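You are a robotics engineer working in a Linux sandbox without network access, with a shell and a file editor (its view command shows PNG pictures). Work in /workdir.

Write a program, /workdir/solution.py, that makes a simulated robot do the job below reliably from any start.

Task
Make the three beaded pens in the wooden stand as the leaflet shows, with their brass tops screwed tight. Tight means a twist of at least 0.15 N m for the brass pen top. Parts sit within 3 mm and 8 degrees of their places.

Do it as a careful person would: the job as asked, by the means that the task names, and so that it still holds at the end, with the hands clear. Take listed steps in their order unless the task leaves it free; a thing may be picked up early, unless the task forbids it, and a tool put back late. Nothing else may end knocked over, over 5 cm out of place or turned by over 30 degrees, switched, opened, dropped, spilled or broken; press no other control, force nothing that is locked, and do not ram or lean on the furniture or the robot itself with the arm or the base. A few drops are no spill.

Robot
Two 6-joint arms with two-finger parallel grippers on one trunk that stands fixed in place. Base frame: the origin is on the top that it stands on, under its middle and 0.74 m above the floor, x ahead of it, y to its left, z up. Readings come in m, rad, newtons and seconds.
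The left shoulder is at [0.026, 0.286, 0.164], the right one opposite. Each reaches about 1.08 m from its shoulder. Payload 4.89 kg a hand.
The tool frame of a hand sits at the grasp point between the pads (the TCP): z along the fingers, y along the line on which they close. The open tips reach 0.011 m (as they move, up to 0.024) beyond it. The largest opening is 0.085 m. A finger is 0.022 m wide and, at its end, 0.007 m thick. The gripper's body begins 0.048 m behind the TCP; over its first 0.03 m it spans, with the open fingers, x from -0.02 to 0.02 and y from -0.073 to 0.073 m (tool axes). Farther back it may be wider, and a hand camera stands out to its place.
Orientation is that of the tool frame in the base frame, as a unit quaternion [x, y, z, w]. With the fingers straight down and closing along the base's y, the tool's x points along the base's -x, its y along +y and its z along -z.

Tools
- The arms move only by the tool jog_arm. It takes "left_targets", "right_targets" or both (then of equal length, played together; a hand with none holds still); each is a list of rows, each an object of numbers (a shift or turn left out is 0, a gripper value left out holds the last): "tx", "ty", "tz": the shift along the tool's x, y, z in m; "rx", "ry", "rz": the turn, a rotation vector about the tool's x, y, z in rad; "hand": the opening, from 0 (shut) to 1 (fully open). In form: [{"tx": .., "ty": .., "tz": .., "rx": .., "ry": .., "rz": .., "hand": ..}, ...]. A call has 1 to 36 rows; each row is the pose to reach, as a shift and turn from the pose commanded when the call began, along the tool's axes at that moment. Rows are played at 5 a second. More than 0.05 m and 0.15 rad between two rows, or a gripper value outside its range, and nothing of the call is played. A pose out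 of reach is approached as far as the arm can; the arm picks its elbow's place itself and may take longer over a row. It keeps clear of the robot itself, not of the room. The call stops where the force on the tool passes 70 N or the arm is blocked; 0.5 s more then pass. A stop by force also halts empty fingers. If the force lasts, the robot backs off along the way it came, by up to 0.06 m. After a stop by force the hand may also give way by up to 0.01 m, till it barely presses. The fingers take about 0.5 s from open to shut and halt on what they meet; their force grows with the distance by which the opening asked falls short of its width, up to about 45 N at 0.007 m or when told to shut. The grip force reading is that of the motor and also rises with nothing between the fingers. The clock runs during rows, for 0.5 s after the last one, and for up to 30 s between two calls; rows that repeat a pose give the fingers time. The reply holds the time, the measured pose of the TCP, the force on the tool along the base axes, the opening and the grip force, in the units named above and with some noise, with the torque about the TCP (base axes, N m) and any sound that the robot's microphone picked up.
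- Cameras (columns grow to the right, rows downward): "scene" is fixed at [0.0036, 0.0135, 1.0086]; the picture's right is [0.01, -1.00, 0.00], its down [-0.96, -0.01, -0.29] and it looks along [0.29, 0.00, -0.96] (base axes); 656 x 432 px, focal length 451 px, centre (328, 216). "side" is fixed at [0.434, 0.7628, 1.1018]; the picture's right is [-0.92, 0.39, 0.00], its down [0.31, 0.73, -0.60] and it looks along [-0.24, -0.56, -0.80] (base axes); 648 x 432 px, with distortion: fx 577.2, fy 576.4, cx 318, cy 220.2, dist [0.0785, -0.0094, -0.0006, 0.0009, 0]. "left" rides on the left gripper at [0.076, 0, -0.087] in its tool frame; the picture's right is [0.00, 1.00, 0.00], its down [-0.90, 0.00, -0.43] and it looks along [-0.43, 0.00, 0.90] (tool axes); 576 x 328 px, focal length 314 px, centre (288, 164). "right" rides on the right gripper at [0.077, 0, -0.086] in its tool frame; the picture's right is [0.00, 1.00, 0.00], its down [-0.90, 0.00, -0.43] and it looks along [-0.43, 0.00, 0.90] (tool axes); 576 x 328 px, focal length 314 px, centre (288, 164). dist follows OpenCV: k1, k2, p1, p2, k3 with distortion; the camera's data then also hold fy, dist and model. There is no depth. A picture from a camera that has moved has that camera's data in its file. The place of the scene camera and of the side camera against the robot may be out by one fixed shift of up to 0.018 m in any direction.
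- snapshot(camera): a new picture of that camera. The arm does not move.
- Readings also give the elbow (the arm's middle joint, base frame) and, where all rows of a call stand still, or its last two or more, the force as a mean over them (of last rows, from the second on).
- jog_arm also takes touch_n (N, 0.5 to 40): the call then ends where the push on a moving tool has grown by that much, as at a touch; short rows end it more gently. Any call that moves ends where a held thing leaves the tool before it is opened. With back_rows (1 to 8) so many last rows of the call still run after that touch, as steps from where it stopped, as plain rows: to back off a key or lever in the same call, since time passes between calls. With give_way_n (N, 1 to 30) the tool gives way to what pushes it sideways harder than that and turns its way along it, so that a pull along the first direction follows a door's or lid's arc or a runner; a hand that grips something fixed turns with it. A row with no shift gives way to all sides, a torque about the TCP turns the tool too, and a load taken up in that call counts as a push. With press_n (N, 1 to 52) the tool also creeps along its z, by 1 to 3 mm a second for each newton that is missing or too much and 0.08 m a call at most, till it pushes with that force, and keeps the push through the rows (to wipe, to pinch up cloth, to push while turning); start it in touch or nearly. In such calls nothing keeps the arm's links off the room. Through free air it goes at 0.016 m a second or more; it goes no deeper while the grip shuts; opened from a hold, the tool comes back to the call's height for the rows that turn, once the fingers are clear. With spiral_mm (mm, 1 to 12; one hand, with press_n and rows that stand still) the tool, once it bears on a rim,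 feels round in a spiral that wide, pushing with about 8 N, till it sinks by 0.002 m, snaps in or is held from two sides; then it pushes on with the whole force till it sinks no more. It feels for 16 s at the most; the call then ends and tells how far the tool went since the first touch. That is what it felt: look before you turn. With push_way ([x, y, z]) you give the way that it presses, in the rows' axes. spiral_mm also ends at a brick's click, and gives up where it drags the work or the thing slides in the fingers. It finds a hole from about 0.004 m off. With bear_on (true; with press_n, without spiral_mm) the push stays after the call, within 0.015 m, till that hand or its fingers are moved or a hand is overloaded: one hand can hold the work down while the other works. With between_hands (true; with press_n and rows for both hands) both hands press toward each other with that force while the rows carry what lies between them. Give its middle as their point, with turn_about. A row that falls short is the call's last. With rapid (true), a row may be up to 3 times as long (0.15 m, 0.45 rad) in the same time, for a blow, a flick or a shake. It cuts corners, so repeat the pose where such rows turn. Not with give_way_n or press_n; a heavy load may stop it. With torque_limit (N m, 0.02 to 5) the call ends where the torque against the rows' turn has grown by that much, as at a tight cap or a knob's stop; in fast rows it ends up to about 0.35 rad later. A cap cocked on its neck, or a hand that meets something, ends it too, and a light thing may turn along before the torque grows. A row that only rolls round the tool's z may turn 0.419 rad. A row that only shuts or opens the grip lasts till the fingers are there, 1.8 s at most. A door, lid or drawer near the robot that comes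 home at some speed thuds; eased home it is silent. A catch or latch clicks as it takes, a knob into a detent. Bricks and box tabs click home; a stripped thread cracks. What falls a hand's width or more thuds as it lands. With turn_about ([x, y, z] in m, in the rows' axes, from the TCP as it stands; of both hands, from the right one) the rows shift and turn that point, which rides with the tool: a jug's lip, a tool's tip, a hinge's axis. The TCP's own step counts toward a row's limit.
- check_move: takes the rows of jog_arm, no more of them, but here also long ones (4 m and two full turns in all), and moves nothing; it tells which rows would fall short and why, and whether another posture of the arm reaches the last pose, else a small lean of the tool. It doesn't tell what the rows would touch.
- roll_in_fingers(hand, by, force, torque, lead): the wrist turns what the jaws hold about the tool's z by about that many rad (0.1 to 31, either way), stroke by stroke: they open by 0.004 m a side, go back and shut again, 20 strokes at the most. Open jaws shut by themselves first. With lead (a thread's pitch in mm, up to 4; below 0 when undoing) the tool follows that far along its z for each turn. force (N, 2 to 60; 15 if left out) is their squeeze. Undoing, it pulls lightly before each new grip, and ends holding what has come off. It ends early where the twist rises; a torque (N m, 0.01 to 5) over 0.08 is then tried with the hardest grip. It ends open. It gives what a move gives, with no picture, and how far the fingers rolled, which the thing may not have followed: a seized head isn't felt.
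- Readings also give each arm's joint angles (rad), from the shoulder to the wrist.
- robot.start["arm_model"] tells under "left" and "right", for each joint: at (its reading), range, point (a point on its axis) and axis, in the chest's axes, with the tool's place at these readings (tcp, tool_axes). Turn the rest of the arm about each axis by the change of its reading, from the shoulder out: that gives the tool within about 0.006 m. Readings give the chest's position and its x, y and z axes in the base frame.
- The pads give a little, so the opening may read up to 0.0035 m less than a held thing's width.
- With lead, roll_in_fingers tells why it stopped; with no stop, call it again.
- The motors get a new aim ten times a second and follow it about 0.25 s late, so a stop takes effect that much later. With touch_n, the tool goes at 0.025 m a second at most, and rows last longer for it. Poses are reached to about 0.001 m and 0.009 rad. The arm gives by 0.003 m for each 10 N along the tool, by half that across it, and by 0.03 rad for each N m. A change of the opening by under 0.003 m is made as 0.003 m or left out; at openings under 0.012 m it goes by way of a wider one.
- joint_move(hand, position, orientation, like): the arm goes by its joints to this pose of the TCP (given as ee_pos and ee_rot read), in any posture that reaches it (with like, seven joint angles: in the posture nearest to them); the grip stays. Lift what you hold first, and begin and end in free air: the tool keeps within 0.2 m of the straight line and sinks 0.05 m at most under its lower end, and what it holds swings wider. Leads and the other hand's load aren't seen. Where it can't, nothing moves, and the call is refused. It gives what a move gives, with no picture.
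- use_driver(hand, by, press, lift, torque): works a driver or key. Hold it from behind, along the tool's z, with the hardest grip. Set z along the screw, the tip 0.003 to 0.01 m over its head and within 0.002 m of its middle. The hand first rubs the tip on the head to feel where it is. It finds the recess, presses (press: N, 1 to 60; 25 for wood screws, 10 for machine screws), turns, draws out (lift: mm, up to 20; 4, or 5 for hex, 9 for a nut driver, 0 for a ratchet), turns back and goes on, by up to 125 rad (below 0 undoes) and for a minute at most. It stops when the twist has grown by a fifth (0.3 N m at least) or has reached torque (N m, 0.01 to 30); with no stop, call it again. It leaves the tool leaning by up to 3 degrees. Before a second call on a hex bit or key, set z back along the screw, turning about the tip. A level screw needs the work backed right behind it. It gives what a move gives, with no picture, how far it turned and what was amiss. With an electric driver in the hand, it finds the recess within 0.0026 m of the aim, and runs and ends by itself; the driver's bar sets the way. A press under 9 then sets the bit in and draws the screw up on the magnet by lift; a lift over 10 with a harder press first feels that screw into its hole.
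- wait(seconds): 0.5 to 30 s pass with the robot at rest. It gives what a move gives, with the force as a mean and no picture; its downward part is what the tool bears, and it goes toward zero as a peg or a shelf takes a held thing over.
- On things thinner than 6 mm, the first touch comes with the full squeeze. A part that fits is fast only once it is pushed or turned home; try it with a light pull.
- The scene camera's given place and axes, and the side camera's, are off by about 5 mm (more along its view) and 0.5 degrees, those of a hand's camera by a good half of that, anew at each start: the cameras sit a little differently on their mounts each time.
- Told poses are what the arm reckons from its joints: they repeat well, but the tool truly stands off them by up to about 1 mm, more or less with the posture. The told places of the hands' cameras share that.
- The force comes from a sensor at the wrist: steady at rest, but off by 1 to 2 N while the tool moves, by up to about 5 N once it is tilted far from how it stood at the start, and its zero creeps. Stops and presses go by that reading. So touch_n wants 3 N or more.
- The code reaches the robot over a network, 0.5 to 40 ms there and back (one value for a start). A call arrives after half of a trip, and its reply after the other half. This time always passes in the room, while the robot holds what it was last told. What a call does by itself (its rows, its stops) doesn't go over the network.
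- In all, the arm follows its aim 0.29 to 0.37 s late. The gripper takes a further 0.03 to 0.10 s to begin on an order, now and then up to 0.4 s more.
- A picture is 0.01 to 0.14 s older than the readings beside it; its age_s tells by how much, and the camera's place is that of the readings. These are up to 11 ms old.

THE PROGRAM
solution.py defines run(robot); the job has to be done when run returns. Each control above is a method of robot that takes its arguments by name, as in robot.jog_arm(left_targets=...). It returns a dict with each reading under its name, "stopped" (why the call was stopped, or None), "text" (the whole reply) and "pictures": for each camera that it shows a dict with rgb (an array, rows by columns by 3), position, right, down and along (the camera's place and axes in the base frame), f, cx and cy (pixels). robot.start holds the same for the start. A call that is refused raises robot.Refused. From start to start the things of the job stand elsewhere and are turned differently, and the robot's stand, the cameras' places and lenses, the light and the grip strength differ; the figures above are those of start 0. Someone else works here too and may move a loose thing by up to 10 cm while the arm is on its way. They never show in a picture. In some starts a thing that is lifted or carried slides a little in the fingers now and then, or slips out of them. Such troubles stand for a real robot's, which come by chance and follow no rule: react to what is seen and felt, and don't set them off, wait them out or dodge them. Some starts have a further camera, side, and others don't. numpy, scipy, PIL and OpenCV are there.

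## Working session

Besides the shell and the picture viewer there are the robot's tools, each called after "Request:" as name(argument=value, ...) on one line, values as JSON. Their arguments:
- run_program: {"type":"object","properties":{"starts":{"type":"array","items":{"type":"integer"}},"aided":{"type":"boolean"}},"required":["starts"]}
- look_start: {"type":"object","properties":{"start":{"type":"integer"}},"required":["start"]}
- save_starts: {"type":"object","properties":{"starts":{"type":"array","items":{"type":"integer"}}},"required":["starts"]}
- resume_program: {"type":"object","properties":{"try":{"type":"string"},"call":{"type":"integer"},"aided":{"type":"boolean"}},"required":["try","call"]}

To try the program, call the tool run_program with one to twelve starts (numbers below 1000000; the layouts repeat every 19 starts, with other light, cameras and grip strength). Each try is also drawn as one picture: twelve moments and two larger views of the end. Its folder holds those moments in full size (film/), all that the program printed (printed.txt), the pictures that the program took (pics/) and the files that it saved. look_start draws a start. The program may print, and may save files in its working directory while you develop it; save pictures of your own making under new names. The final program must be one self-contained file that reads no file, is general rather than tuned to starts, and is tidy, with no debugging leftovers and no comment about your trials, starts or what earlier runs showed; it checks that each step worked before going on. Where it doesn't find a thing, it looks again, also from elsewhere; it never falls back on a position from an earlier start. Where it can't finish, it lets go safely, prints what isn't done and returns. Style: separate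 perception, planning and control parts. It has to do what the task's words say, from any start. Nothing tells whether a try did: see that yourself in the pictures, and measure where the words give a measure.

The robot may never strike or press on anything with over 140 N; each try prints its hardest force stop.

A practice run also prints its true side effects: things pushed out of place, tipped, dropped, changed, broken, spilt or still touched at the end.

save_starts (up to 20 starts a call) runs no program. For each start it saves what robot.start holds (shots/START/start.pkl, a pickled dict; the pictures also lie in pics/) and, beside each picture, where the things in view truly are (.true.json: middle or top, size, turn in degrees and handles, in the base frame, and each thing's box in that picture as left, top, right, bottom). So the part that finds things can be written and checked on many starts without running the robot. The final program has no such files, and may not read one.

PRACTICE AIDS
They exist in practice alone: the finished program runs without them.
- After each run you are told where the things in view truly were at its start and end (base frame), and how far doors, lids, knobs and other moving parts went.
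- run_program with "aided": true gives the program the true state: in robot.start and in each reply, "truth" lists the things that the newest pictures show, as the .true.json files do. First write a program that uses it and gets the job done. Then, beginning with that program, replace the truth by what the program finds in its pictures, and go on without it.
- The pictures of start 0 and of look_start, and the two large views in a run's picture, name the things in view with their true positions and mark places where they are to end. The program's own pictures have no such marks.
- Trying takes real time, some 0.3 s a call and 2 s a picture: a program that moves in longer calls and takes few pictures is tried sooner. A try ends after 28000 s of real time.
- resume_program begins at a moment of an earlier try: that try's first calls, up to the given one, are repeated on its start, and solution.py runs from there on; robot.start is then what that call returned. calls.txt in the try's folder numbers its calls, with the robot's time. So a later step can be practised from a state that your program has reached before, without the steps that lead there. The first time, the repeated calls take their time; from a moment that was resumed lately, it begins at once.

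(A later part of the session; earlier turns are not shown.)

View /workdir/tmp/a.png

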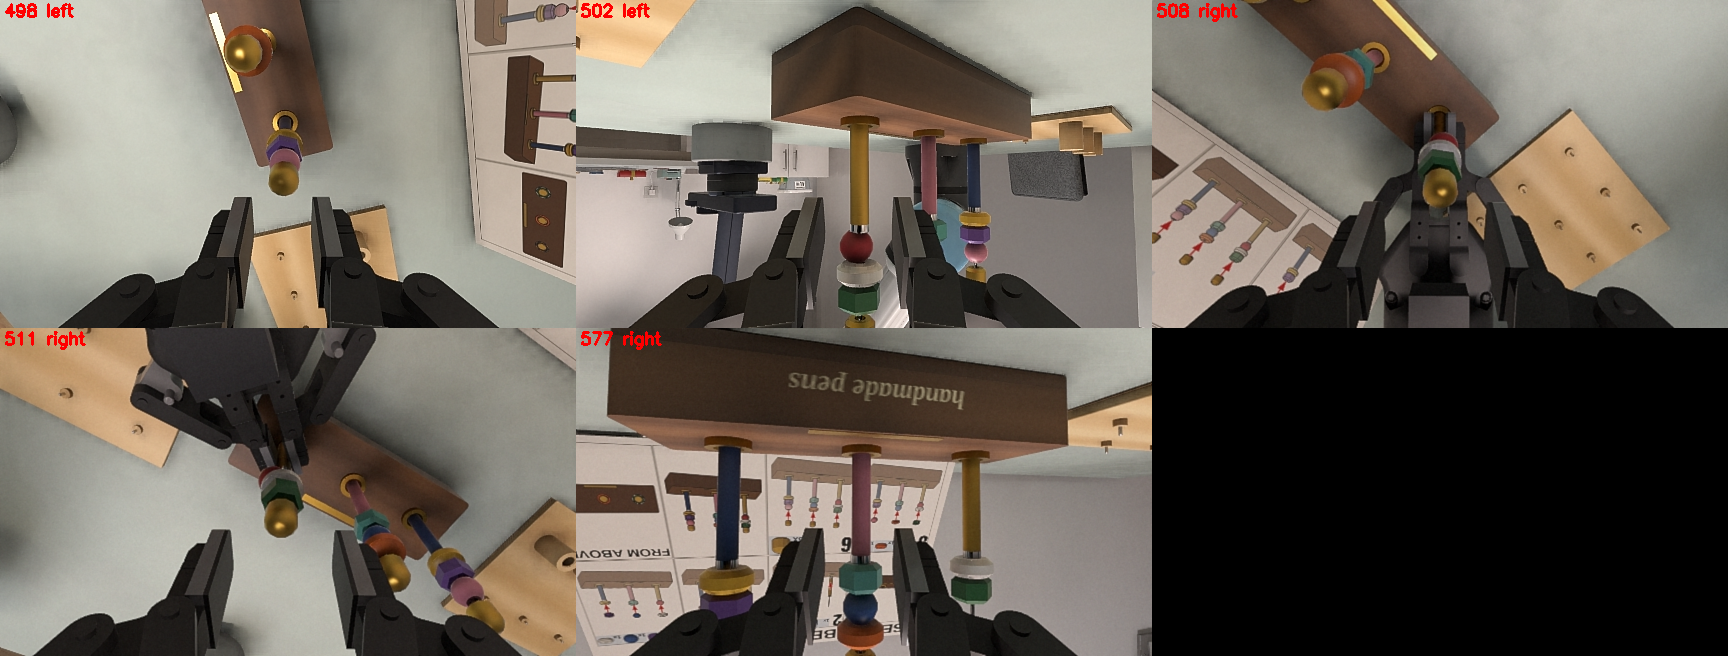

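```bash
cd /workdir; dev/L 025_start6 250 | sed -n 38,70p; dev/C 025_start6 114 128;  dev/S 025_start6 105 180
```

```text
  #105 t174 add DONE navy pen cpu 32
  #105 t174 reaches red round bead 929 left cost 0.5
  #114 t188 study_part red round bead n2 [343.9 288.4 21.7] tilt 5.1 sup 0.90 hits 102 ERR[-0.1 0.4 0.7] ttilt 5
  #114 t188 reaches red round bead 891 left cost 0.4
  #117 t192 shift_of [0.1 0.2 0.0] ERR[-0.0 0.5 0.3] ttilt 5
  #119 t196 feel_along left went 33.3 of 34.0 z 39.9 off [-0.2 0.1] F [-0.2, 0.3, 0.5] 
  #121 t198 as_gripped [-0.1 -0.1 18.7] size_err[1.0 0.0 -1.3] ERR[-0.3 -0.6 0.4] ttilt 5
  #122 t200 take left opening 17.3
  #124 t204 jog STOP heard: thud, thud, thud | None
  #128 t207 study_held was [-0.1 -0.1 18.7] now [0.2 -0.0 18.7] tilt 178.6 sup 0.01 hits 1 ERR[-1.8 -2.1 -28.9] ttilt 55
  #128 t207 add TROUBLE the red round bead does not sit in the fingers as it should
  #164 t250 fit_stand [257.3 -166.8 0.0] tilt 0.0 sup 0.52 hits 410 d[-2.7 1.2 0.0]
  #164 t250 take_in 10 views; white disc bead [-34.0 -28.0], white disc bead [152.0 68.0], white disc bead [300.0 -192.0], green faceted bead [458.0 92.0], brass top [358.0 -326.0], brass top [326.0 -284.0], brass top [370.0 -164.0], teal faceted bea
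  #172 t270 fit_stand [257.7 -167.0 0.0] tilt 0.0 sup 0.53 hits 174 d[0.3 -0.2 0.0]
  #172 t270 study_last red round bead n2 [202.6 -201.1 104.0] tilt 0.0 sup 0.00 hits 0 ERR[-138.4 -621.1 -286.0] ttilt 46
  #172 t270 study_last gold pen n2 [202.4 -200.9 52.0] tilt 0.1 sup 0.92 hits 29 ERR[0.4 0.0 0.5] ttilt 0
  #172 t270 recount 0 -> 1
  #172 t270 regroup 
  #176 t279 jog STOP heard: thud | None
  #180 t283 study_held was [-0.1 -0.1 18.7] now [-0.6 0.1 18.7] tilt 176.5 sup 0.26 hits 8 ERR[0.2 -0.2 -49.0] ttilt 42
  #180 t283 add TROUBLE the red round bead does not sit in the fingers as it should
  #184 t293 feel_along left went 31.9 of 32.0 z 24.9 off [-0.2 -0.2] F [0.0, 0.9, 0.5] 
  #186 t296 set_down 
  #223 t350 fit_stand [257.9 -167.2 0.0] tilt 0.0 sup 0.51 hits 264 d[1.9 -3.2 0.0]
  #223 t350 take_in 10 views; red round bead [252.0 -20.0], white disc bead [150.0 66.0], green faceted bead [458.0 90.0], brass top [372.0 -164.0], brass top [358.0 -326.0], brass top [326.0 -284.0], brass top [174.0 -122.0], teal faceted bead [254.
  #231 t371 fit_stand [257.7 -167.3 0.0] tilt 0.0 sup 0.56 hits 183 d[-0.2 -0.1 0.0]
  #231 t371 study_last red round bead n2 [202.3 -201.1 104.0] tilt 0.0 sup 0.00 hits 0 ERR[-48.7 -181.1 95.0] ttilt 114
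  #231 t371 study_last gold pen n2 [202.1 -201.3 52.0] tilt 0.2 sup 0.88 hits 28 ERR[0.1 -0.2 0.5] ttilt 0
  #231 t371 recount 0 -> 1
  #231 t371 regroup 
  #231 t371 reaches red round bead 1079 right cost 0.0
  #237 t380 study_part red round bead n2 [251.2 -20.2 8.7] tilt 65.2 sup 0.87 hits 64 ERR[0.2 -0.2 -0.3] ttilt 114
  #240 t384 study_part red round bead n3 [251.2 -20.2 8.8] tilt 65.9 sup 0.85 hits 109 ERR[0.2 -0.2 -0.2] ttilt 114
#114 snapshot {'camera': 'left'}
#115 check_move {'left_targets': "14 rows last {'tx': 0.0013, 'ty': -0.0018, 'tz': 0.0324, 'rx': 0.0159, 'ry': -0.0931, 'rz': 0.7708}"}
    every row is in reach
#116 jog_arm {'left_targets': "9 rows last {'tx': 0.0045, 'ty': 0.0002, 'tz': -0.009, 'rx': 0.0159, 'ry': -0.0931, 'rz': 0.7708}"}
   t 192.4 [0.346, 0.2928, 0.079] F [0.3, 0.1, 0.5] T [-0.02, 0.02, -0.02] o 0.0405
#117 snapshot {'camera': 'left'}
#118 jog_arm {'left_targets': "2 rows last {'tx': 0.0005, 'ty': 0.0002, 'tz': 0.006}"}
   t 193.5 [0.3461, 0.2928, 0.0727] F [-0.3, 0.4, 0.7] T [-0.04, -0.03, 0.01] o 0.0255
#119 jog_arm {'left_targets': "12 rows last {'tx': -0.0002, 'ty': 0.0003, 'tz': 0.0337}", 'touch_n': 5.0}
   t 196.5 [0.3447, 0.2898, 0.0399] F [-0.2, 0.3, 0.5] T [-0.04, -0.03, 0.0] o 0.0255
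#120 jog_arm {'left_targets': '1 rows last {}'}
   t 197.5 [0.3446, 0.2898, 0.04] F [-0.5, 0.5, 1.1] T [0.01, 0.04, 0.0] o 0.0173
#121 snapshot {'camera': 'left'}
#122 jog_arm {'left_targets': "7 rows last {'tx': 0.0004, 'ty': -0.0001, 'tz': -0.0392}"}
   t 199.6 [0.3473, 0.2928, 0.0785] F [0.6, 0.3, -1.1] T [-0.06, -0.02, 0.07] o 0.0173
#123 check_move {'left_targets': "33 rows last {'tx': -0.3134, 'ty': 0.2262, 'tz': -0.1228, 'rx': 0.0763, 'ry': 0.0599, 'rz': 1.3245}"}
    every row is in reach
#124 jog_arm {'left_targets': "15 rows last {'tx': -0.3134, 'ty': 0.2262, 'tz': -0.1228, 'rx': 0.0763, 'ry': 0.0599, 'rz': 1.3245}"}
   t 203.5 [0.2977, -0.0786, 0.2318] F [1.6, 0.4, -1.7] T [0.1, -0.01, 0.13] o 0.0173
    heard: thud, thud, thud
#125 snapshot {'camera': 'left'}
#126 check_move {'left_targets': "21 rows last {'tx': 0.0008, 'ty': -0.0001, 'tz': 0.1121, 'rx': -0.008, 'ry': 0.0243, 'rz': -1.0494}"}
    every row is in reach
#127 jog_arm {'left_targets': "15 rows last {'tx': 0.0005, 'tz': 0.0401, 'rx': -0.008, 'ry': 0.0243, 'rz': -1.0494}"}
   t 207.2 [0.2986, -0.079, 0.1948] F [0.4, 2.7, 5.8] T [-0.2, -0.1, 0.06] o 0.0173
#128 snapshot {'camera': 'left'}
[105, 111, 114, 117, 121, 125, 128, 135, 138, 141, 144, 147, 152, 155, 158, 161, 164, 169, 172, 177, 180]
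```

View /workdir/runs/025_start6/film.png

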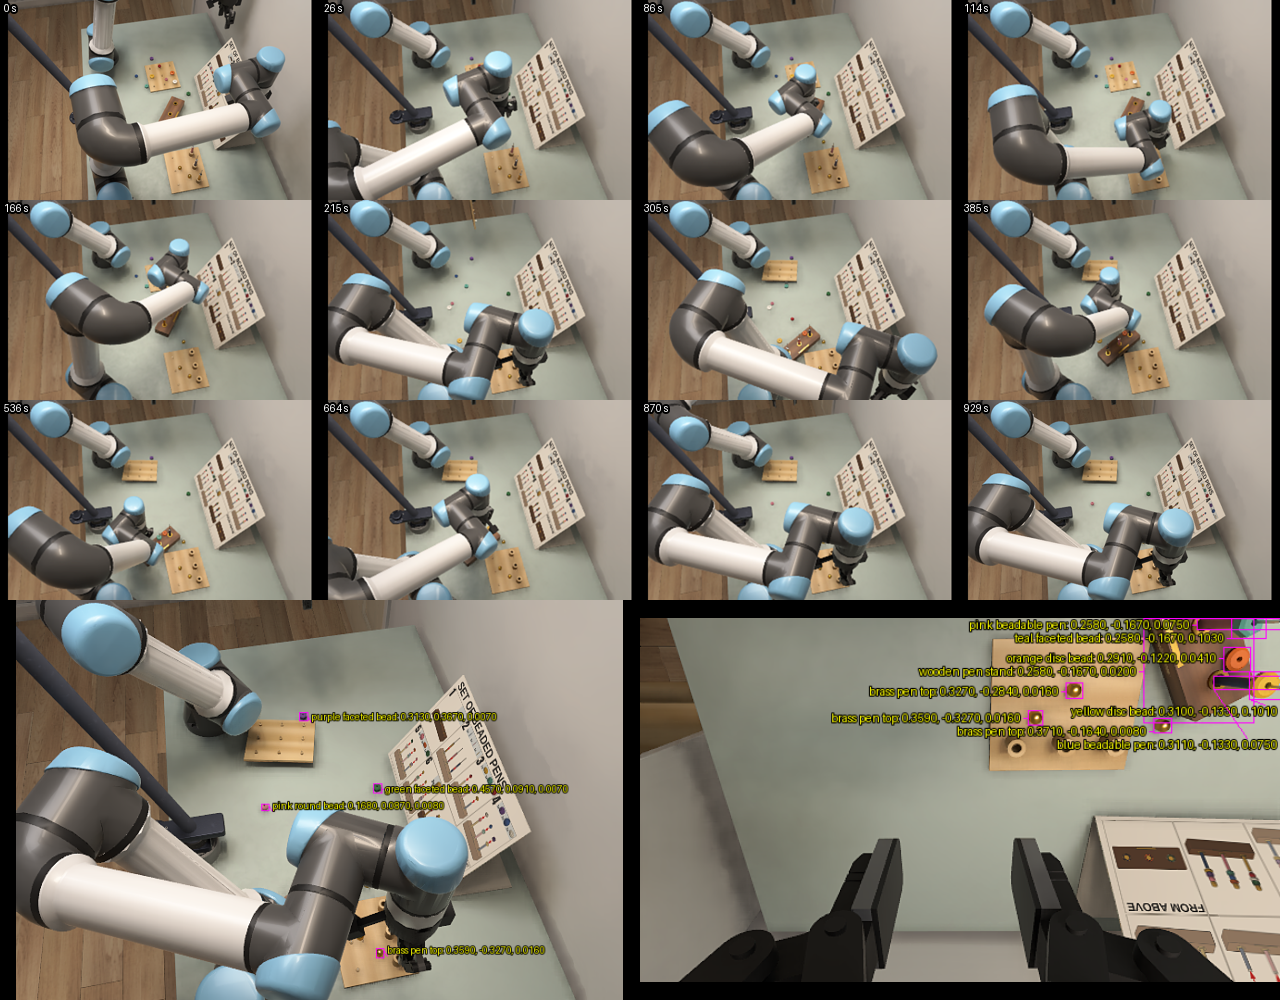

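```bash
cd /workdir; dev/S 025_start6 114 128; dev/L 025_start11 250 | sed -n 96,107p; dev/C 025_start11 228 241
```

```text
[114, 117, 121, 125, 128]
  #217 t347 add DONE white disc bead cpu 52
  #217 t347 reaches blue round bead 906 left cost 0.5
  #224 t358 study_part blue round bead n2 [297.6 239.4 25.4] tilt 7.0 sup 0.82 hits 97 ERR[-0.4 0.4 0.4] ttilt 7
  #224 t358 reaches blue round bead 820 right cost 0.4
  #229 t371 shift_of [-1.7 0.8 0.0] ERR[-2.0 1.2 -3.6] ttilt 7
  #231 t375 feel_along right went 33.5 of 34.0 z 39.7 off [-0.1 -0.8] F [-0.3, 0.0, 0.0] 
  #233 t376 as_gripped [-0.6 -0.1 18.1] size_err[4.2 0.0 -4.8] ERR[-2.6 1.4 -3.7] ttilt 8
  #234 t378 take right opening 16.8
  #240 t386 study_held was [-0.6 -0.1 18.1] now [-5.4 -0.1 20.7] tilt 179.1 sup 0.13 hits 7 ERR[1.5 -0.8 -23.2] ttilt 52
  #240 t386 add TROUBLE the blue round bead does not sit in the fingers as it should
  #241 t388 jog TROUBLE the blue round bead slipped out of the right hand
  #278 t430 fit_stand [347.5 -246.0 0.0] tilt 0.0 sup 0.51 hits 425 d[3.5 2.0 0.0]
#228 jog_arm {'right_targets': "28 rows last {'tx': 0.0507, 'ty': 0.6625, 'tz': 0.2787, 'rx': 0.1646, 'ry': 0.03, 'rz': -2.8382}"}
   t 370.7 [0.2903, 0.2418, 0.0792] F [0.6, 0.1, 0.1] T [0.0, 0.09, -0.01] o 0.0396
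#229 snapshot {'camera': 'right'}
#230 jog_arm {'right_targets': "2 rows last {'tx': -0.0011, 'ty': -0.0005, 'tz': 0.0062}"}
   t 371.8 [0.2905, 0.2418, 0.0729] F [0.1, -0.7, 0.0] T [0.09, 0.03, 0.03] o 0.0256
#231 jog_arm {'right_targets': "12 rows last {'tx': -0.0005, 'ty': -0.0005, 'tz': 0.0339}", 'touch_n': 5.0}
   t 374.8 [0.294, 0.2418, 0.0397] F [-0.3, 0.0, 0.0] T [-0.01, -0.04, 0.02] o 0.0256
#232 jog_arm {'right_targets': '1 rows last {}'}
   t 375.9 [0.2939, 0.2419, 0.0394] F [0.1, -0.6, 0.3] T [0.09, 0.01, 0.0] o 0.0168
#233 snapshot {'camera': 'right'}
#234 jog_arm {'right_targets': "7 rows last {'tx': 0.0003, 'ty': 0.001, 'tz': -0.0398}"}
   t 378.1 [0.2896, 0.2416, 0.0783] F [-0.1, -1.0, -0.4] T [0.01, 0.0, 0.07] o 0.0168
#235 check_move {'right_targets': "27 rows last {'tx': 0.1678, 'ty': 0.3046, 'tz': -0.1331, 'rx': 0.0261, 'ry': -0.1185, 'rz': -0.3033}"}
    every row is in reach
#236 jog_arm {'right_targets': "13 rows last {'tx': 0.1678, 'ty': 0.3046, 'tz': -0.1331, 'rx': 0.0261, 'ry': -0.1185, 'rz': -0.3033}"}
   t 381.8 [0.3428, -0.0924, 0.2329] F [-0.8, 0.3, -1.6] T [0.05, -0.15, 0.12] o 0.0173
#237 snapshot {'camera': 'right'}
#238 check_move {'right_targets': "20 rows last {'ty': 0.0008, 'tz': 0.0998, 'rx': -0.0072, 'ry': 0.0272, 'rz': 1.0492}"}
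    every row is in reach
#239 jog_arm {'right_targets': "15 rows last {'tx': -0.0003, 'ty': 0.0008, 'tz': 0.0418, 'rx': -0.0072, 'ry': 0.0272, 'rz': 1.0492}"}
   t 385.6 [0.3436, -0.0922, 0.1957] F [-0.4, 1.5, 9.4] T [0.08, -0.06, 0.08] o 0.0173
#240 snapshot {'camera': 'right'}
#241 jog_arm {'right_targets': "9 rows last {'tx': 0.0015, 'ty': -0.0007, 'tz': -0.06}"}
   t 387.7 [0.3432, -0.0934, 0.2512] F [0.0, -0.4, 0.6] T [0.06, 0.0, 0.0] o 0.0
    heard: thud | stopped in row 9 (right hand): the held thing left the tool; the commanded pose is now the measured one
```

View /workdir/tmp/a.png

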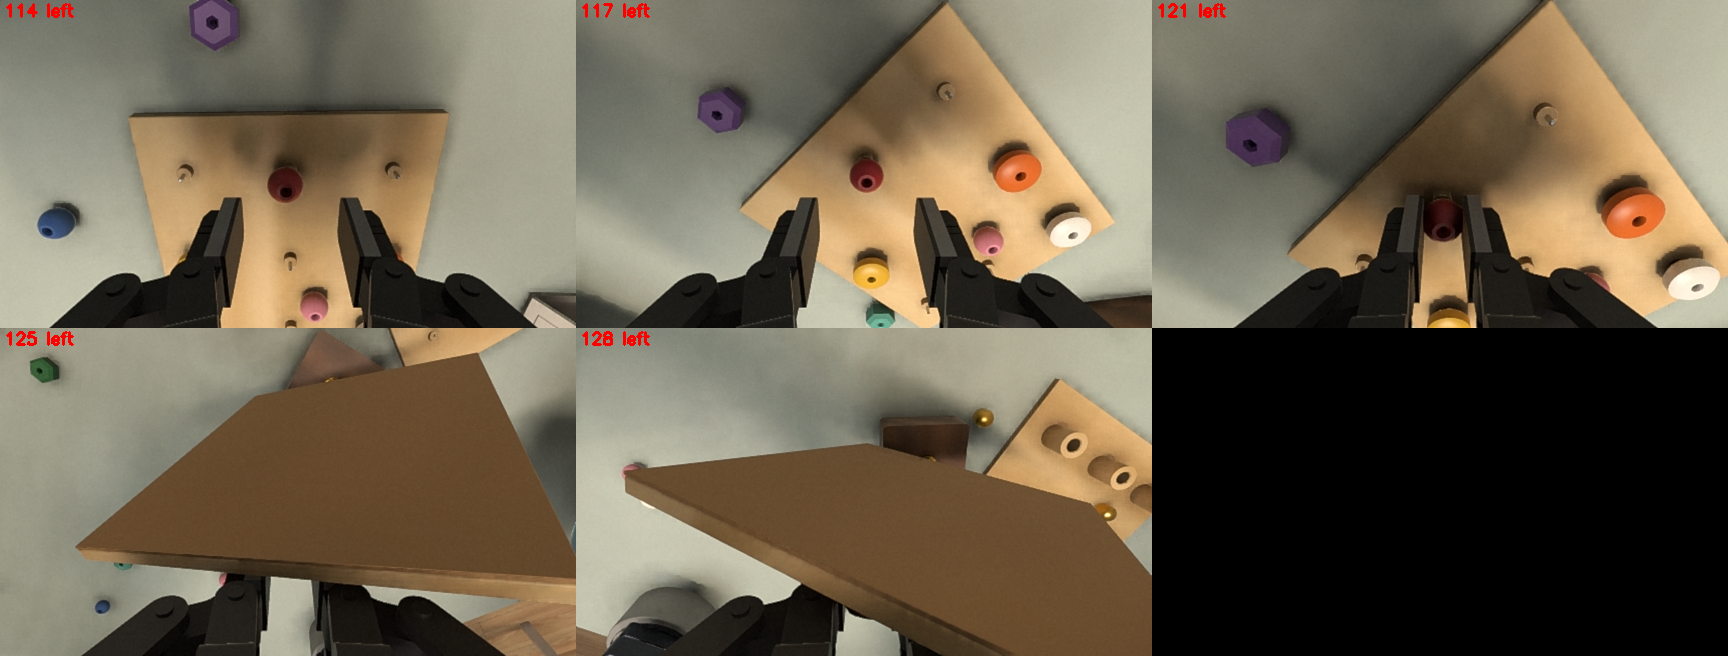

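```bash
cd /workdir; dev/L 025_start35 330 | sed -n 129,149p; dev/C 025_start35 294 309;  dev/S 025_start35 290 345
```

```text
  #283 t471 add DONE purple faceted bead cpu 66
  #283 t471 reaches green faceted bead 117 right cost 2.9
  #291 t488 study_part green faceted bead n2 [95.0 270.2 6.4] tilt 1.6 sup 0.92 hits 71 ERR[0.0 0.2 -0.6] ttilt 0
  #291 t488 reaches green faceted bead 91 right cost 4.0
  #293 t494 detours 
  #295 t502 detours 
  #299 t511 shift_of [-0.9 0.1 0.0] ERR[-0.8 0.2 0.0] ttilt 0
  #301 t516 feel_along right went 33.7 of 34.0 z 27.1 off [0.0 -0.2] F [1.6, -0.7, 0.6] 
  #303 t516 as_gripped [2.6 -0.0 21.5] size_err[2.0 0.1 -2.6] ERR[-1.3 0.7 0.3] ttilt 0
  #304 t519 take right opening 20.0
  #304 t519 detours 
  #307 t528 jog TROUBLE the green faceted bead slipped out of the right hand
  #343 t567 fit_stand [194.6 -32.6 0.0] tilt 0.0 sup 0.54 hits 295 d[-1.4 -0.6 0.0]
  #343 t567 take_in 10 views; brass top [230.0 -270.0], brass top [162.0 -190.0], brass top [56.0 -232.0], orange disc bead [254.0 280.0], pink round bead [216.0 224.0]
  #351 t584 fit_stand [194.7 -32.2 0.0] tilt 0.0 sup 0.49 hits 214 d[0.1 0.4 0.0]
  #351 t584 study_last green faceted bead n2 [132.7 -11.2 129.0] tilt 0.0 sup 0.00 hits 0 ERR[57.7 179.8 106.0] ttilt 97
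  #351 t584 study_last white disc bead n2 [132.6 -11.2 117.4] tilt 0.0 sup 0.82 hits 71 ERR[0.6 -0.2 0.4] ttilt 0
  #351 t584 recount 0 -> 3
  #351 t584 regroup 
  #351 t584 add TROUBLE the green faceted bead was not found
  #387 t637 fit_stand [194.6 -31.9 0.0] tilt 0.0 sup 0.51 hits 274 d[-1.4 0.1 0.0]
#294 check_move {'left_targets': "36 rows last {'tx': 0.3384, 'ty': -0.4554, 'tz': -0.1989, 'rx': -0.0064, 'ry': -0.0074, 'rz': 1.4944}"}
    every row is in reach
#295 jog_arm {'left_targets': "22 rows last {'tx': 0.3384, 'ty': -0.4554, 'tz': -0.1989, 'rx': -0.0064, 'ry': -0.0074, 'rz': 1.4944}"}
   t 501.9 [0.4013, 0.0301, 0.598] F [0.9, 0.7, 0.0] T [-0.1, 0.13, -0.01] o 0.04
    head pan, tilt: [0.115, 1.213]
#296 check_move {'right_targets': "36 rows last {'tx': 0.2323, 'ty': 0.6894, 'tz': 0.3362, 'rx': -0.7857, 'ry': -0.0269, 'rz': -2.9657}"}
    every row is in reach
#297 jog_arm {'right_targets': "20 rows last {'tx': 0.1174, 'ty': 0.4183, 'tz': 0.1635, 'rx': -0.0953, 'ry': 0.1005, 'rz': -0.8022}"}
   t 506.7 [0.2191, -0.0014, 0.1972] F [0.9, -0.6, -0.3] T [0.12, 0.12, -0.01] o 0.04
    head pan, tilt: [0.115, 1.213]
#298 jog_arm {'right_targets': "20 rows last {'tx': -0.1253, 'ty': 0.2527, 'tz': 0.1562, 'rx': -0.4549, 'ry': -0.1681, 'rz': -2.2122}"}
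   t 511.4 [0.1057, 0.2711, 0.0675] F [1.4, -0.8, 0.8] T [0.12, 0.06, -0.08] o 0.04
    head pan, tilt: [0.115, 1.213]
#299 snapshot {'camera': 'right'}
#300 jog_arm {'right_targets': "2 rows last {'tx': 0.0002, 'ty': 0.0017, 'tz': 0.0075}"}
   t 512.4 [0.102, 0.2694, 0.0611] F [1.8, -0.8, 0.7] T [0.13, 0.14, -0.06] o 0.03
    head pan, tilt: [0.115, 1.213]
#301 jog_arm {'right_targets': "12 rows last {'tx': 0.0171, 'ty': -0.0001, 'tz': 0.0297}", 'touch_n': 5.0}
   t 515.5 [0.1021, 0.2699, 0.0271] F [1.6, -0.7, 0.6] T [0.11, 0.14, -0.07] o 0.03
    head pan, tilt: [0.115, 1.213]
#302 jog_arm {'right_targets': '1 rows last {}'}
   t 516.5 [0.1021, 0.2699, 0.0272] F [1.6, -0.5, 0.6] T [0.08, 0.15, -0.07] o 0.02
    head pan, tilt: [0.115, 1.213]
#303 snapshot {'camera': 'right'}
#304 jog_arm {'right_targets': "7 rows last {'tx': -0.0198, 'ty': 0.0001, 'tz': -0.0343}"}
   t 518.6 [0.102, 0.2695, 0.0662] F [1.2, -0.8, 0.4] T [0.12, 0.1, -0.12] o 0.02
    head pan, tilt: [0.115, 1.213]
#305 check_move {'right_targets': "36 rows last {'tx': 0.1053, 'ty': 0.6673, 'tz': -0.4025, 'rx': 0.7917, 'ry': 0.0368, 'rz': 2.9613}"}
    every row is in reach
#306 jog_arm {'right_targets': "20 rows last {'tx': 0.1123, 'ty': 0.4253, 'tz': -0.2706, 'rx': 0.1503, 'ry': 0.1058, 'rz': 0.7884}"}
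   t 523.5 [0.3, -0.1733, 0.2445] F [0.9, -0.4, -0.2] T [0.09, 0.12, -0.04] o 0.02
    head pan, tilt: [0.115, 1.213]
#307 jog_arm {'right_targets': "20 rows last {'tx': 0.1735, 'ty': 0.1503, 'tz': -0.152, 'rx': 0.4678, 'ry': -0.0475, 'rz': 2.2166}"}
   t 527.5 [0.3424, -0.4117, 0.355] F [0.4, 0.0, -0.4] T [0.02, 0.05, -0.01] o 0.0
    head pan, tilt: [0.115, 1.213] | heard: thud | stopped in row 18 (right hand): the held thing left the tool; the commanded pose is now the measured one
#308 check_move {'left_targets': "36 rows last {'tx': 0.2387, 'ty': 0.3132, 'tz': 0.2391, 'rx': 0.004, 'ry': 0.002, 'rz': -0.4929}"}
    every row is in reach
#309 jog_arm {'left_targets': "16 rows last {'tx': 0.2387, 'ty': 0.3132, 'tz': 0.2391, 'rx': 0.004, 'ry': 0.002, 'rz': -0.4929}"}
   t 531.3 [0.3402, 0.4197, 0.3599] F [0.9, 0.3, -0.3] T [-0.03, 0.12, -0.01] o 0.04
    head pan, tilt: [0.115, 1.213]
[291, 299, 303, 313, 316, 319, 322, 325, 331, 334, 337, 340, 343]
```

View /workdir/tmp/a.png

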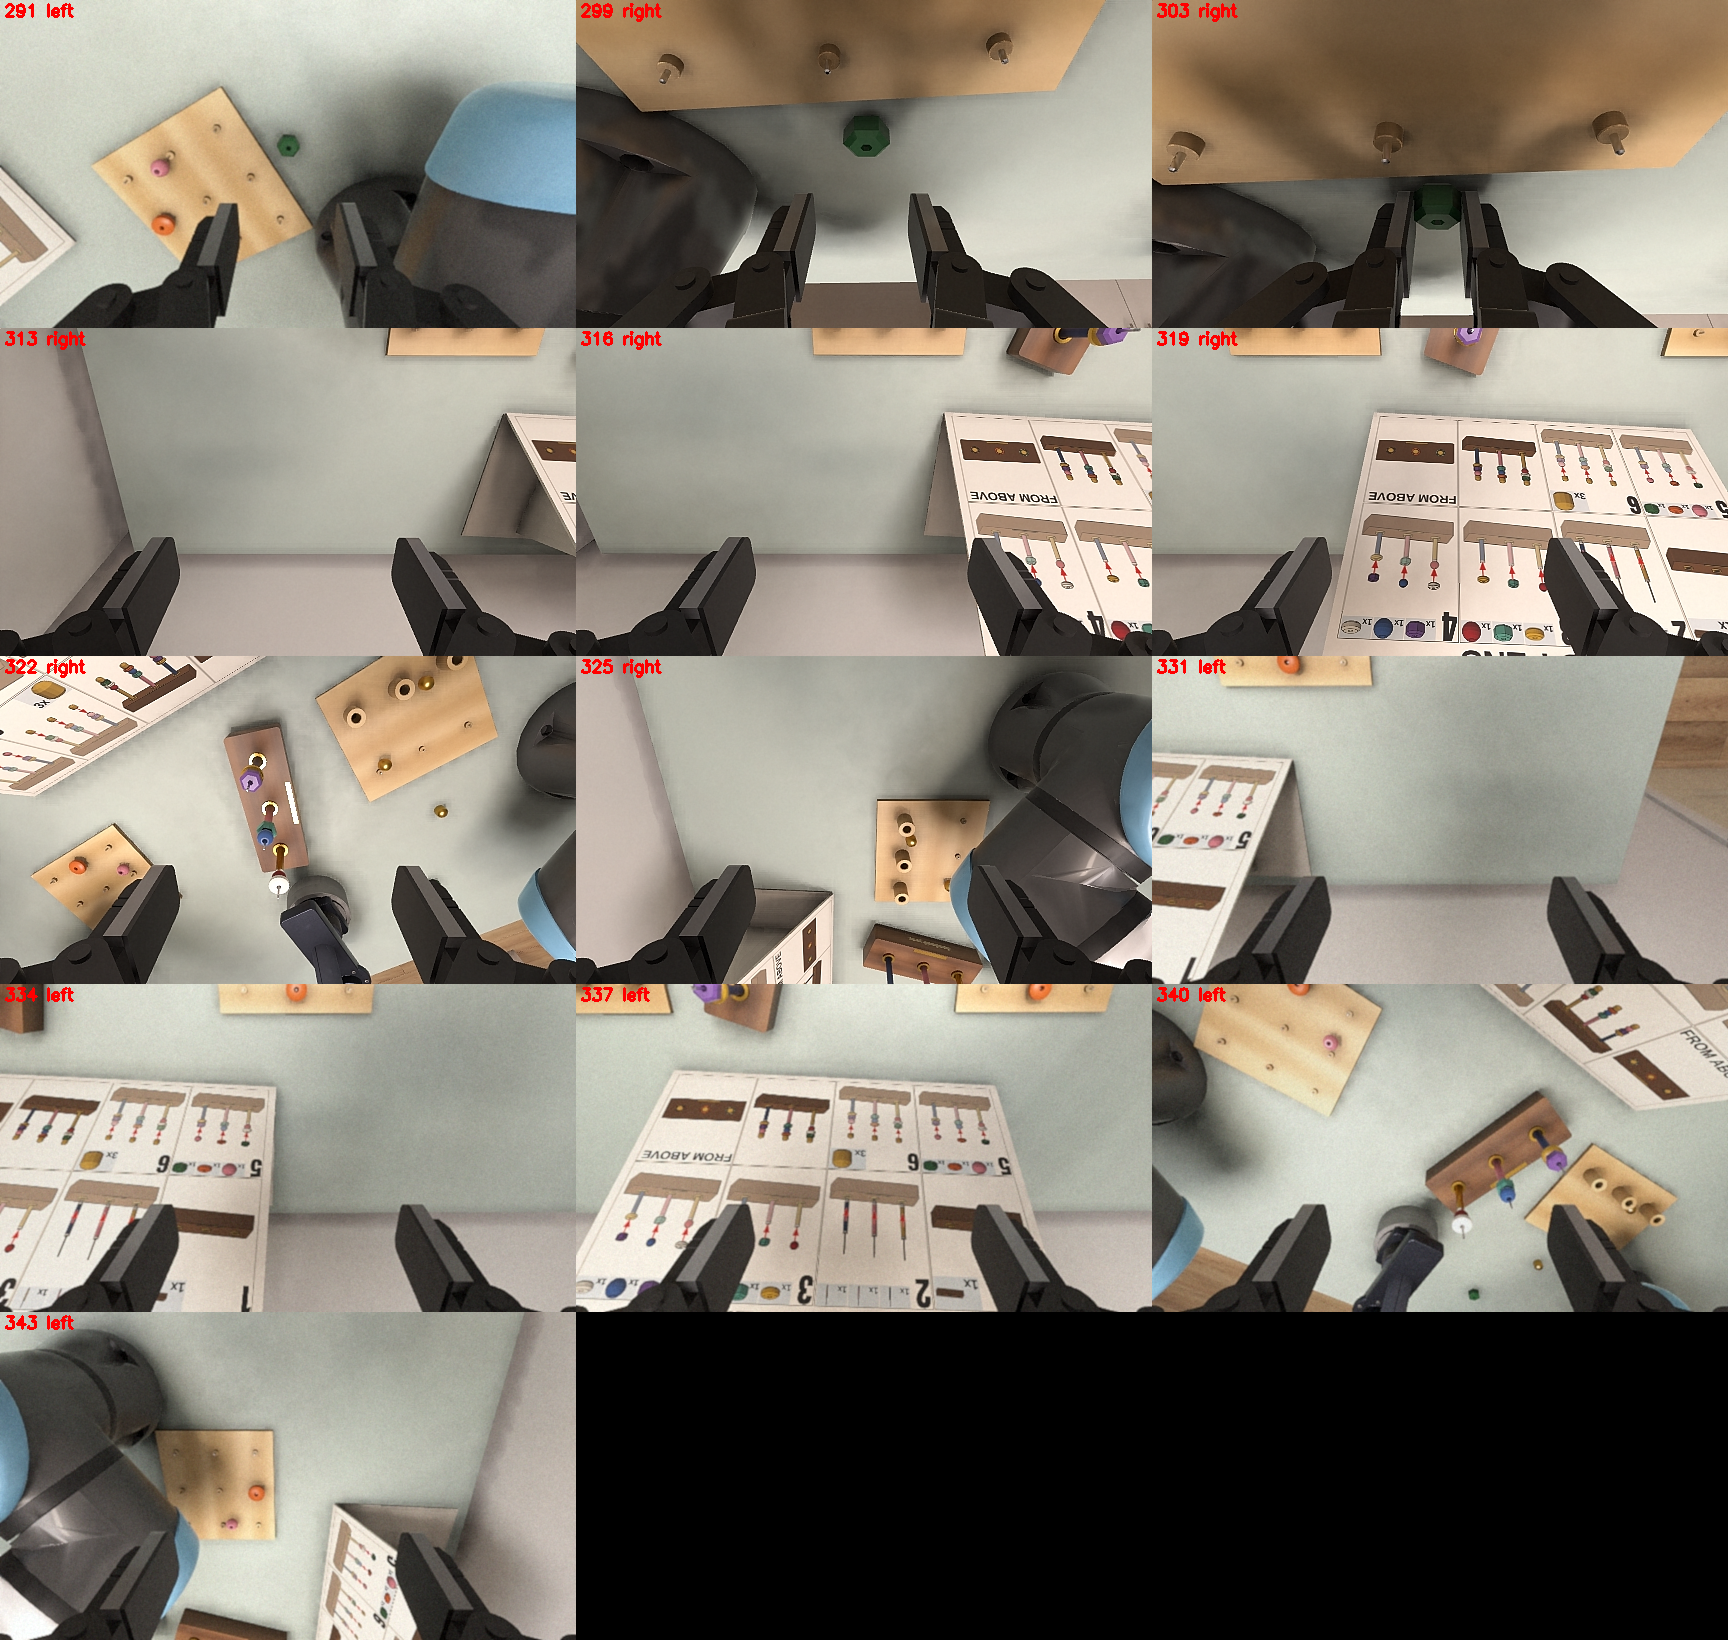

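```bash
cd /workdir; for r in 0 13; do echo == $r; dev/L 025_start$r 200 | grep -v 'fit_stand\|feel_along\|as_gripped\|shift_of\|reaches\|take_in\|detours\| take ' | head -64; done
```

```text
== 0
  #33 t65 study_standing_pen gold pen [290.1 -349.8 52.0] tilt 0.4 sup 1.53 hits 49 ERR[0.3 0.1 0.5] ttilt 0
DROP gold pen [262.9 -200.8 230.0]
  #44 t86 jog STOP heard: thud | None
  #45 t87 jog TROUBLE the gold pen slipped out of the right hand
  #82 t127 regroup 
  #90 t165 study_lying_pen gold pen [196.9 257.9 15.1] tilt 94.0 sup 0.12 hits 13 ERR[-66.5 434.5 -61.6] ttilt 0
  #90 t165 add TROUBLE the gold pen was not found
  #134 t254 study_last red round bead n2 [220.1 23.2 104.0] tilt 0.0 sup 0.00 hits 0 ERR[-23.9 -224.8 88.0] ttilt 0
  #134 t254 study_last gold pen n2 [220.0 23.5 52.0] tilt 0.1 sup 0.71 hits 23 ERR[-43.1 223.5 0.5] ttilt 0
  #134 t254 recount 0 -> 1
  #134 t254 regroup 
  #142 t265 study_standing_pen pink pen [289.8 -230.1 52.0] tilt 0.1 sup 1.81 hits 58 ERR[-0.1 -0.1 0.5] ttilt 0
DROP pink pen [241.4 -116.5 230.0]
  #153 t282 jog STOP heard: thud | None
  #154 t283 jog TROUBLE the pink pen slipped out of the right hand
  #179 t312 regroup 
  #185 t334 study_lying_pen pink pen [244.9 -166.8 9.5] tilt 83.4 sup 0.88 hits 91 ERR[-0.3 -0.1 0.2] ttilt 83
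  #185 t334 study_part pink round bead n2 [240.4 -144.9 3.5] tilt 89.8 sup 0.27 hits 16 ERR[-6.6 -336.9 -12.5] ttilt 0
  #185 t334 study_part pink round bead n2 [248.4 -203.1 5.7] tilt 68.8 sup 0.22 hits 11 ERR[1.4 -395.1 -10.3] ttilt 0
  #198 t361 set_down 
  #205 t368 study_lying_pen pink pen [320.5 -80.1 5.1] tilt 89.8 sup 0.92 hits 103 ERR[0.7 0.6 0.2] ttilt 90
  #219 t386 study_held was [13.1 -0.0 37.9] now [13.1 -0.2 38.4] tilt 126.2 sup 0.96 hits 15 ERR[0.3 -0.2 -0.1] ttilt 1
  #225 t397 study_last pink pen n1 [209.0 -41.6 52.0] tilt 0.3 sup 0.96 hits 11 ERR[0.1 -0.5 0.5] ttilt 0
  #225 t397 add DONE pink pen cpu 97
  #232 t407 study_standing_pen navy pen [290.0 -290.0 52.0] tilt 0.1 sup 1.68 hits 54 ERR[-0.1 -0.0 0.5] ttilt 0
DROP navy pen [262.2 -234.7 230.0]
  #243 t426 jog STOP heard: thud | None
  #244 t427 jog TROUBLE the navy pen slipped out of the right hand
  #281 t468 regroup 
  #287 t491 study_lying_pen navy pen [251.5 -227.4 13.6] tilt 89.5 sup 0.79 hits 88 ERR[9.5 -38.1 0.9] ttilt 90
  #287 t491 study_part brass top n2 [241.1 -243.4 16.6] tilt 0.9 sup 0.91 hits 64 ERR[0.1 -0.4 0.6] ttilt 0
  #287 t491 study_part brass top n2 [277.7 -227.2 14.1] tilt 114.6 sup 0.27 hits 21 ERR[36.7 15.8 -1.9] ttilt 0
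  #302 t522 set_down 
  #311 t537 study_lying_pen navy pen [319.8 -111.7 5.9] tilt 88.3 sup 0.76 hits 88 ERR[-0.4 -0.2 -0.4] ttilt 88
  #327 t561 study_held was [13.2 -0.0 38.8] now [13.4 -0.0 39.5] tilt 126.0 sup 0.75 hits 12 ERR[-2.0 -0.4 0.0] ttilt 3
  #333 t571 study_last navy pen n1 [198.3 -105.7 52.0] tilt 0.6 sup 0.86 hits 10 ERR[0.3 -0.4 0.5] ttilt 0
  #333 t571 add DONE navy pen cpu 116
  #342 t592 study_part red round bead n2 [244.3 247.9 16.7] tilt 1.8 sup 0.85 hits 97 ERR[0.3 -0.1 0.7] ttilt 0
  #356 t612 study_held was [-0.2 -0.1 18.3] now [0.5 -0.0 18.3] tilt 175.5 sup 0.66 hits 36 ERR[0.1 -0.6 0.2] ttilt 1
  #356 t612 study_last gold pen n2 [221.0 22.9 52.0] tilt 0.1 sup 0.43 hits 14 ERR[-52.0 296.8 62.5] ttilt 90
  #356 t612 study_rod tip [221.0 22.8 143.0] ERR[-52.0 296.8 62.5] ttilt 90
  #362 t624 study_last red round bead n1 [221.1 22.9 104.0] tilt 0.0 sup 0.00 hits 0 ERR[0.1 -0.1 58.0] ttilt 13
  #371 t632 study_last white disc bead n2 [218.1 15.4 116.9] tilt 0.0 sup 0.16 hits 15 ERR[-86.9 -154.6 98.9] ttilt 0
  #371 t632 study_last red round bead n2 [220.7 22.8 104.0] tilt 0.0 sup 0.00 hits 0 ERR[-0.3 -0.2 58.0] ttilt 13
  #371 t632 study_last gold pen n2 [220.7 22.8 52.0] tilt 0.0 sup 0.02 hits 1 ERR[-52.3 296.8 62.5] ttilt 90
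  #374 t636 study_last white disc bead n3 [218.5 15.8 116.9] tilt 0.0 sup 0.11 hits 15 ERR[-86.5 -154.2 98.9] ttilt 0
  #374 t636 study_last red round bead n3 [220.7 22.9 104.0] tilt 0.0 sup 0.00 hits 0 ERR[-0.3 -0.1 58.0] ttilt 13
  #374 t636 study_last gold pen n3 [220.7 22.9 52.0] tilt 0.0 sup 0.02 hits 1 ERR[-52.3 296.9 62.5] ttilt 90
  #377 t640 study_last white disc bead n4 [218.4 16.3 116.9] tilt 0.0 sup 0.07 hits 13 ERR[-86.6 -153.7 98.9] ttilt 0
  #377 t640 study_last red round bead n4 [220.6 22.9 104.0] tilt 0.0 sup 0.00 hits 0 ERR[-0.4 -0.1 58.0] ttilt 13
  #377 t640 study_last gold pen n4 [220.7 23.0 52.0] tilt 0.0 sup 0.02 hits 2 ERR[-52.3 297.0 62.5] ttilt 90
  #377 t640 recount 0 -> 0
  #377 t640 add TROUBLE the red round bead did not stay in its place
  #421 t722 study_last red round bead n2 [220.3 23.3 104.0] tilt 0.0 sup 0.00 hits 0 ERR[-0.7 0.3 58.0] ttilt 13
  #421 t722 study_last gold pen n2 [220.3 23.2 52.0] tilt 0.0 sup 0.02 hits 1 ERR[-52.7 297.2 62.5] ttilt 90
  #424 t726 study_last red round bead n3 [220.2 23.2 104.0] tilt 0.0 sup 0.00 hits 0 ERR[-0.8 0.2 58.0] ttilt 13
  #424 t726 study_last gold pen n3 [220.2 23.2 52.0] tilt 0.0 sup 0.03 hits 2 ERR[-52.8 297.2 62.5] ttilt 90
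  #427 t729 study_last red round bead n4 [220.4 23.1 104.0] tilt 0.0 sup 0.00 hits 0 ERR[-0.6 0.1 58.0] ttilt 13
  #427 t729 study_last gold pen n4 [220.3 23.1 52.0] tilt 0.0 sup 0.03 hits 2 ERR[-52.7 297.1 62.5] ttilt 90
  #427 t729 recount 0 -> 0
  #427 t729 regroup 
  #435 t741 study_lying_pen gold pen [274.6 -251.0 12.3] tilt 89.8 sup 0.86 hits 106 ERR[0.9 -0.5 -0.6] ttilt 90
  #435 t741 study_part brass top n2 [241.5 -243.0 15.6] tilt 0.4 sup 0.96 hits 63 ERR[0.5 -0.0 -0.4] ttilt 0
  #448 t764 set_down 
== 13
  #31 t64 study_standing_pen gold pen [389.2 -300.1 52.0] tilt 0.1 sup 1.47 hits 47 ERR[-0.8 -0.1 0.5] ttilt 0
DROP gold pen [387.7 -85.9 230.0]
  #42 t82 jog STOP heard: thud | None
  #43 t84 jog TROUBLE the gold pen slipped out of the right hand
  #80 t125 regroup 
  #87 t164 study_lying_pen gold pen [328.2 -133.4 5.2] tilt 89.7 sup 0.84 hits 94 ERR[-0.8 -0.2 0.3] ttilt 90
  #87 t164 study_part brass top n2 [350.5 -129.3 12.1] tilt 87.2 sup 0.35 hits 22 ERR[52.5 75.7 -3.9] ttilt 180
  #132 t256 study_last red round bead n2 [387.2 57.4 104.0] tilt 0.0 sup 0.00 hits 0 ERR[37.2 -222.6 83.0] ttilt 0
  #132 t256 study_last gold pen n2 [387.2 57.4 52.0] tilt 0.1 sup 0.62 hits 20 ERR[81.2 195.4 70.5] ttilt 90
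  #132 t256 recount 0 -> 1
  #132 t256 regroup 
  #140 t269 study_standing_pen pink pen [389.4 -180.2 52.0] tilt 0.1 sup 1.01 hits 32 ERR[-0.6 -0.1 0.5] ttilt 0
  #154 t288 study_held was [-1.1 -0.0 49.1] now [-1.1 -0.0 48.9] tilt 179.9 sup 0.98 hits 16 ERR[-0.6 -0.7 0.3] ttilt 0
  #160 t300 study_last pink pen n1 [373.5 -5.9 52.0] tilt 0.1 sup 0.95 hits 15 ERR[-0.5 0.1 0.5] ttilt 0
  #160 t300 add DONE pink pen cpu 80
  #167 t309 study_standing_pen navy pen [389.9 -239.9 52.0] tilt 0.0 sup 0.93 hits 30 ERR[-0.1 0.1 0.5] ttilt 0
DROP navy pen [380.4 -188.6 230.0]
  #179 t327 jog TROUBLE the navy pen slipped out of the right hand
  #204 t355 regroup 
  #212 t383 study_lying_pen navy pen [385.5 -214.5 13.0] tilt 90.0 sup 0.81 hits 91 ERR[-0.9 -1.2 -0.1] ttilt 90
  #212 t383 study_part brass top n2 [348.3 -245.9 16.4] tilt 0.2 sup 0.88 hits 54 ERR[-0.7 -0.9 0.4] ttilt 0
  #226 t412 set_down 
  #235 t430 study_lying_pen navy pen [220.4 -59.3 4.0] tilt 90.5 sup 0.69 hits 73 ERR[-0.3 -0.1 -1.2] ttilt 90
  #249 t448 study_held was [13.4 0.0 38.2] now [13.5 0.0 38.6] tilt 125.7 sup 0.66 hits 11 ERR[-0.6 0.4 -0.3] ttilt 0
  #255 t459 study_last navy pen n1 [360.9 -70.3 52.0] tilt 0.2 sup 0.82 hits 11 ERR[-0.0 -0.3 0.5] ttilt 0
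  #255 t459 add DONE navy pen cpu 95
  #264 t474 study_part red round bead n2 [350.0 279.8 22.4] tilt 0.8 sup 0.89 hits 105 ERR[-0.0 -0.2 1.4] ttilt 0
  #278 t492 study_held was [0.1 0.0 18.0] now [-0.1 0.0 18.0] tilt 179.4 sup 0.65 hits 32 ERR[-0.7 -0.8 -0.5] ttilt 3
  #278 t492 study_last gold pen n2 [387.2 57.2 52.0] tilt 0.1 sup 0.70 hits 22 ERR[81.2 195.2 70.5] ttilt 90
  #278 t492 study_rod tip [387.1 57.3 143.0] ERR[81.2 195.2 70.5] ttilt 90
  #284 t504 study_last red round bead n1 [387.3 57.1 104.0] tilt 0.0 sup 0.00 hits 0 ERR[-56.7 64.1 95.0] ttilt 114
  #291 t510 study_last white disc bead n2 [383.6 57.8 117.0] tilt 0.0 sup 0.05 hits 4 ERR[-21.4 -162.2 99.0] ttilt 0
  #291 t510 study_last red round bead n2 [387.5 57.3 104.0] tilt 0.0 sup 0.00 hits 0 ERR[-56.5 64.3 95.0] ttilt 114
  #291 t510 study_last gold pen n2 [387.3 57.3 52.0] tilt 0.0 sup 0.64 hits 20 ERR[81.3 195.3 70.5] ttilt 90
  #294 t514 study_last white disc bead n3 [383.5 56.8 117.0] tilt 0.0 sup 0.04 hits 5 ERR[-21.5 -163.2 99.0] ttilt 0
  #294 t514 study_last red round bead n3 [387.2 57.4 104.0] tilt 0.0 sup 0.00 hits 0 ERR[-56.8 64.4 95.0] ttilt 114
  #294 t514 study_last gold pen n3 [387.2 57.2 52.0] tilt 0.1 sup 0.65 hits 31 ERR[81.1 195.2 70.5] ttilt 90
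  #297 t518 study_last white disc bead n4 [384.4 56.2 117.0] tilt 0.0 sup 0.02 hits 3 ERR[-20.6 -163.8 99.0] ttilt 0
  #297 t518 study_last red round bead n4 [387.0 57.2 104.0] tilt 0.0 sup 0.00 hits 0 ERR[-57.0 64.2 95.0] ttilt 114
  #297 t518 study_last gold pen n4 [387.1 57.1 52.0] tilt 0.1 sup 0.63 hits 41 ERR[81.0 195.1 70.5] ttilt 90
  #297 t518 recount 0 -> 1
  #297 t518 add TROUBLE the red round bead did not stay in its place
  #339 t575 study_last red round bead n2 [386.9 57.3 104.0] tilt 0.0 sup 0.00 hits 0 ERR[-57.1 64.3 95.0] ttilt 114
  #339 t575 study_last gold pen n2 [387.3 56.9 52.0] tilt 0.0 sup 0.59 hits 19 ERR[81.3 194.9 70.5] ttilt 90
  #339 t575 recount 0 -> 1
  #339 t575 regroup 
  #347 t588 study_part red round bead n2 [443.4 -7.3 9.1] tilt 66.4 sup 0.93 hits 54 ERR[-0.6 -0.3 0.1] ttilt 114
  #350 t596 study_part red round bead n3 [443.5 -7.2 8.9] tilt 66.8 sup 0.86 hits 87 ERR[-0.5 -0.2 -0.1] ttilt 114
  #365 t630 set_down 
  #374 t646 study_part red round bead n2 [220.6 -21.0 8.5] tilt 0.5 sup 0.94 hits 105 ERR[-0.4 0.0 0.5] ttilt 180
  #388 t665 study_held was [-0.2 0.1 18.0] now [0.2 0.1 18.0] tilt 175.2 sup 0.67 hits 36 ERR[0.4 -0.5 -0.5] ttilt 177
  #388 t665 study_last gold pen n2 [387.4 57.5 52.0] tilt 0.1 sup 0.51 hits 16 ERR[81.4 195.5 70.5] ttilt 90
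  #388 t665 study_rod tip [387.2 57.5 143.0] ERR[81.4 195.5 70.5] ttilt 90
  #394 t678 study_last red round bead n1 [387.3 57.5 104.0] tilt 0.0 sup 0.00 hits 0 ERR[143.3 79.5 95.0] ttilt 90
  #403 t690 study_last white disc bead n2 [384.9 57.1 117.0] tilt 0.0 sup 0.06 hits 6 ERR[-20.1 -162.9 99.0] ttilt 0
  #403 t690 study_last red round bead n2 [386.6 57.2 104.0] tilt 0.0 sup 0.00 hits 0 ERR[142.6 79.2 95.0] ttilt 90
  #403 t690 study_last gold pen n2 [386.6 57.2 52.0] tilt 0.0 sup 0.69 hits 22 ERR[80.6 195.2 70.5] ttilt 90
  #406 t694 study_last white disc bead n3 [384.8 57.3 117.0] tilt 0.0 sup 0.04 hits 5 ERR[-20.2 -162.7 99.0] ttilt 0
  #406 t694 study_last red round bead n3 [386.7 57.2 104.0] tilt 0.0 sup 0.00 hits 0 ERR[142.7 79.2 95.0] ttilt 90
  #406 t694 study_last gold pen n3 [386.7 57.2 52.0] tilt 0.0 sup 0.69 hits 33 ERR[80.7 195.2 70.5] ttilt 90
  #409 t698 study_last white disc bead n4 [390.0 49.9 116.9] tilt 0.0 sup 0.08 hits 14 ERR[-15.0 -170.1 98.9] ttilt 0
  #409 t698 study_last red round bead n4 [386.7 57.2 104.0] tilt 0.0 sup 0.00 hits 0 ERR[142.7 79.2 95.0] ttilt 90
  #409 t698 study_last gold pen n4 [386.5 57.0 52.0] tilt 0.0 sup 0.66 hits 42 ERR[80.5 195.0 70.5] ttilt 90
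  #409 t698 recount 0 -> 1
```

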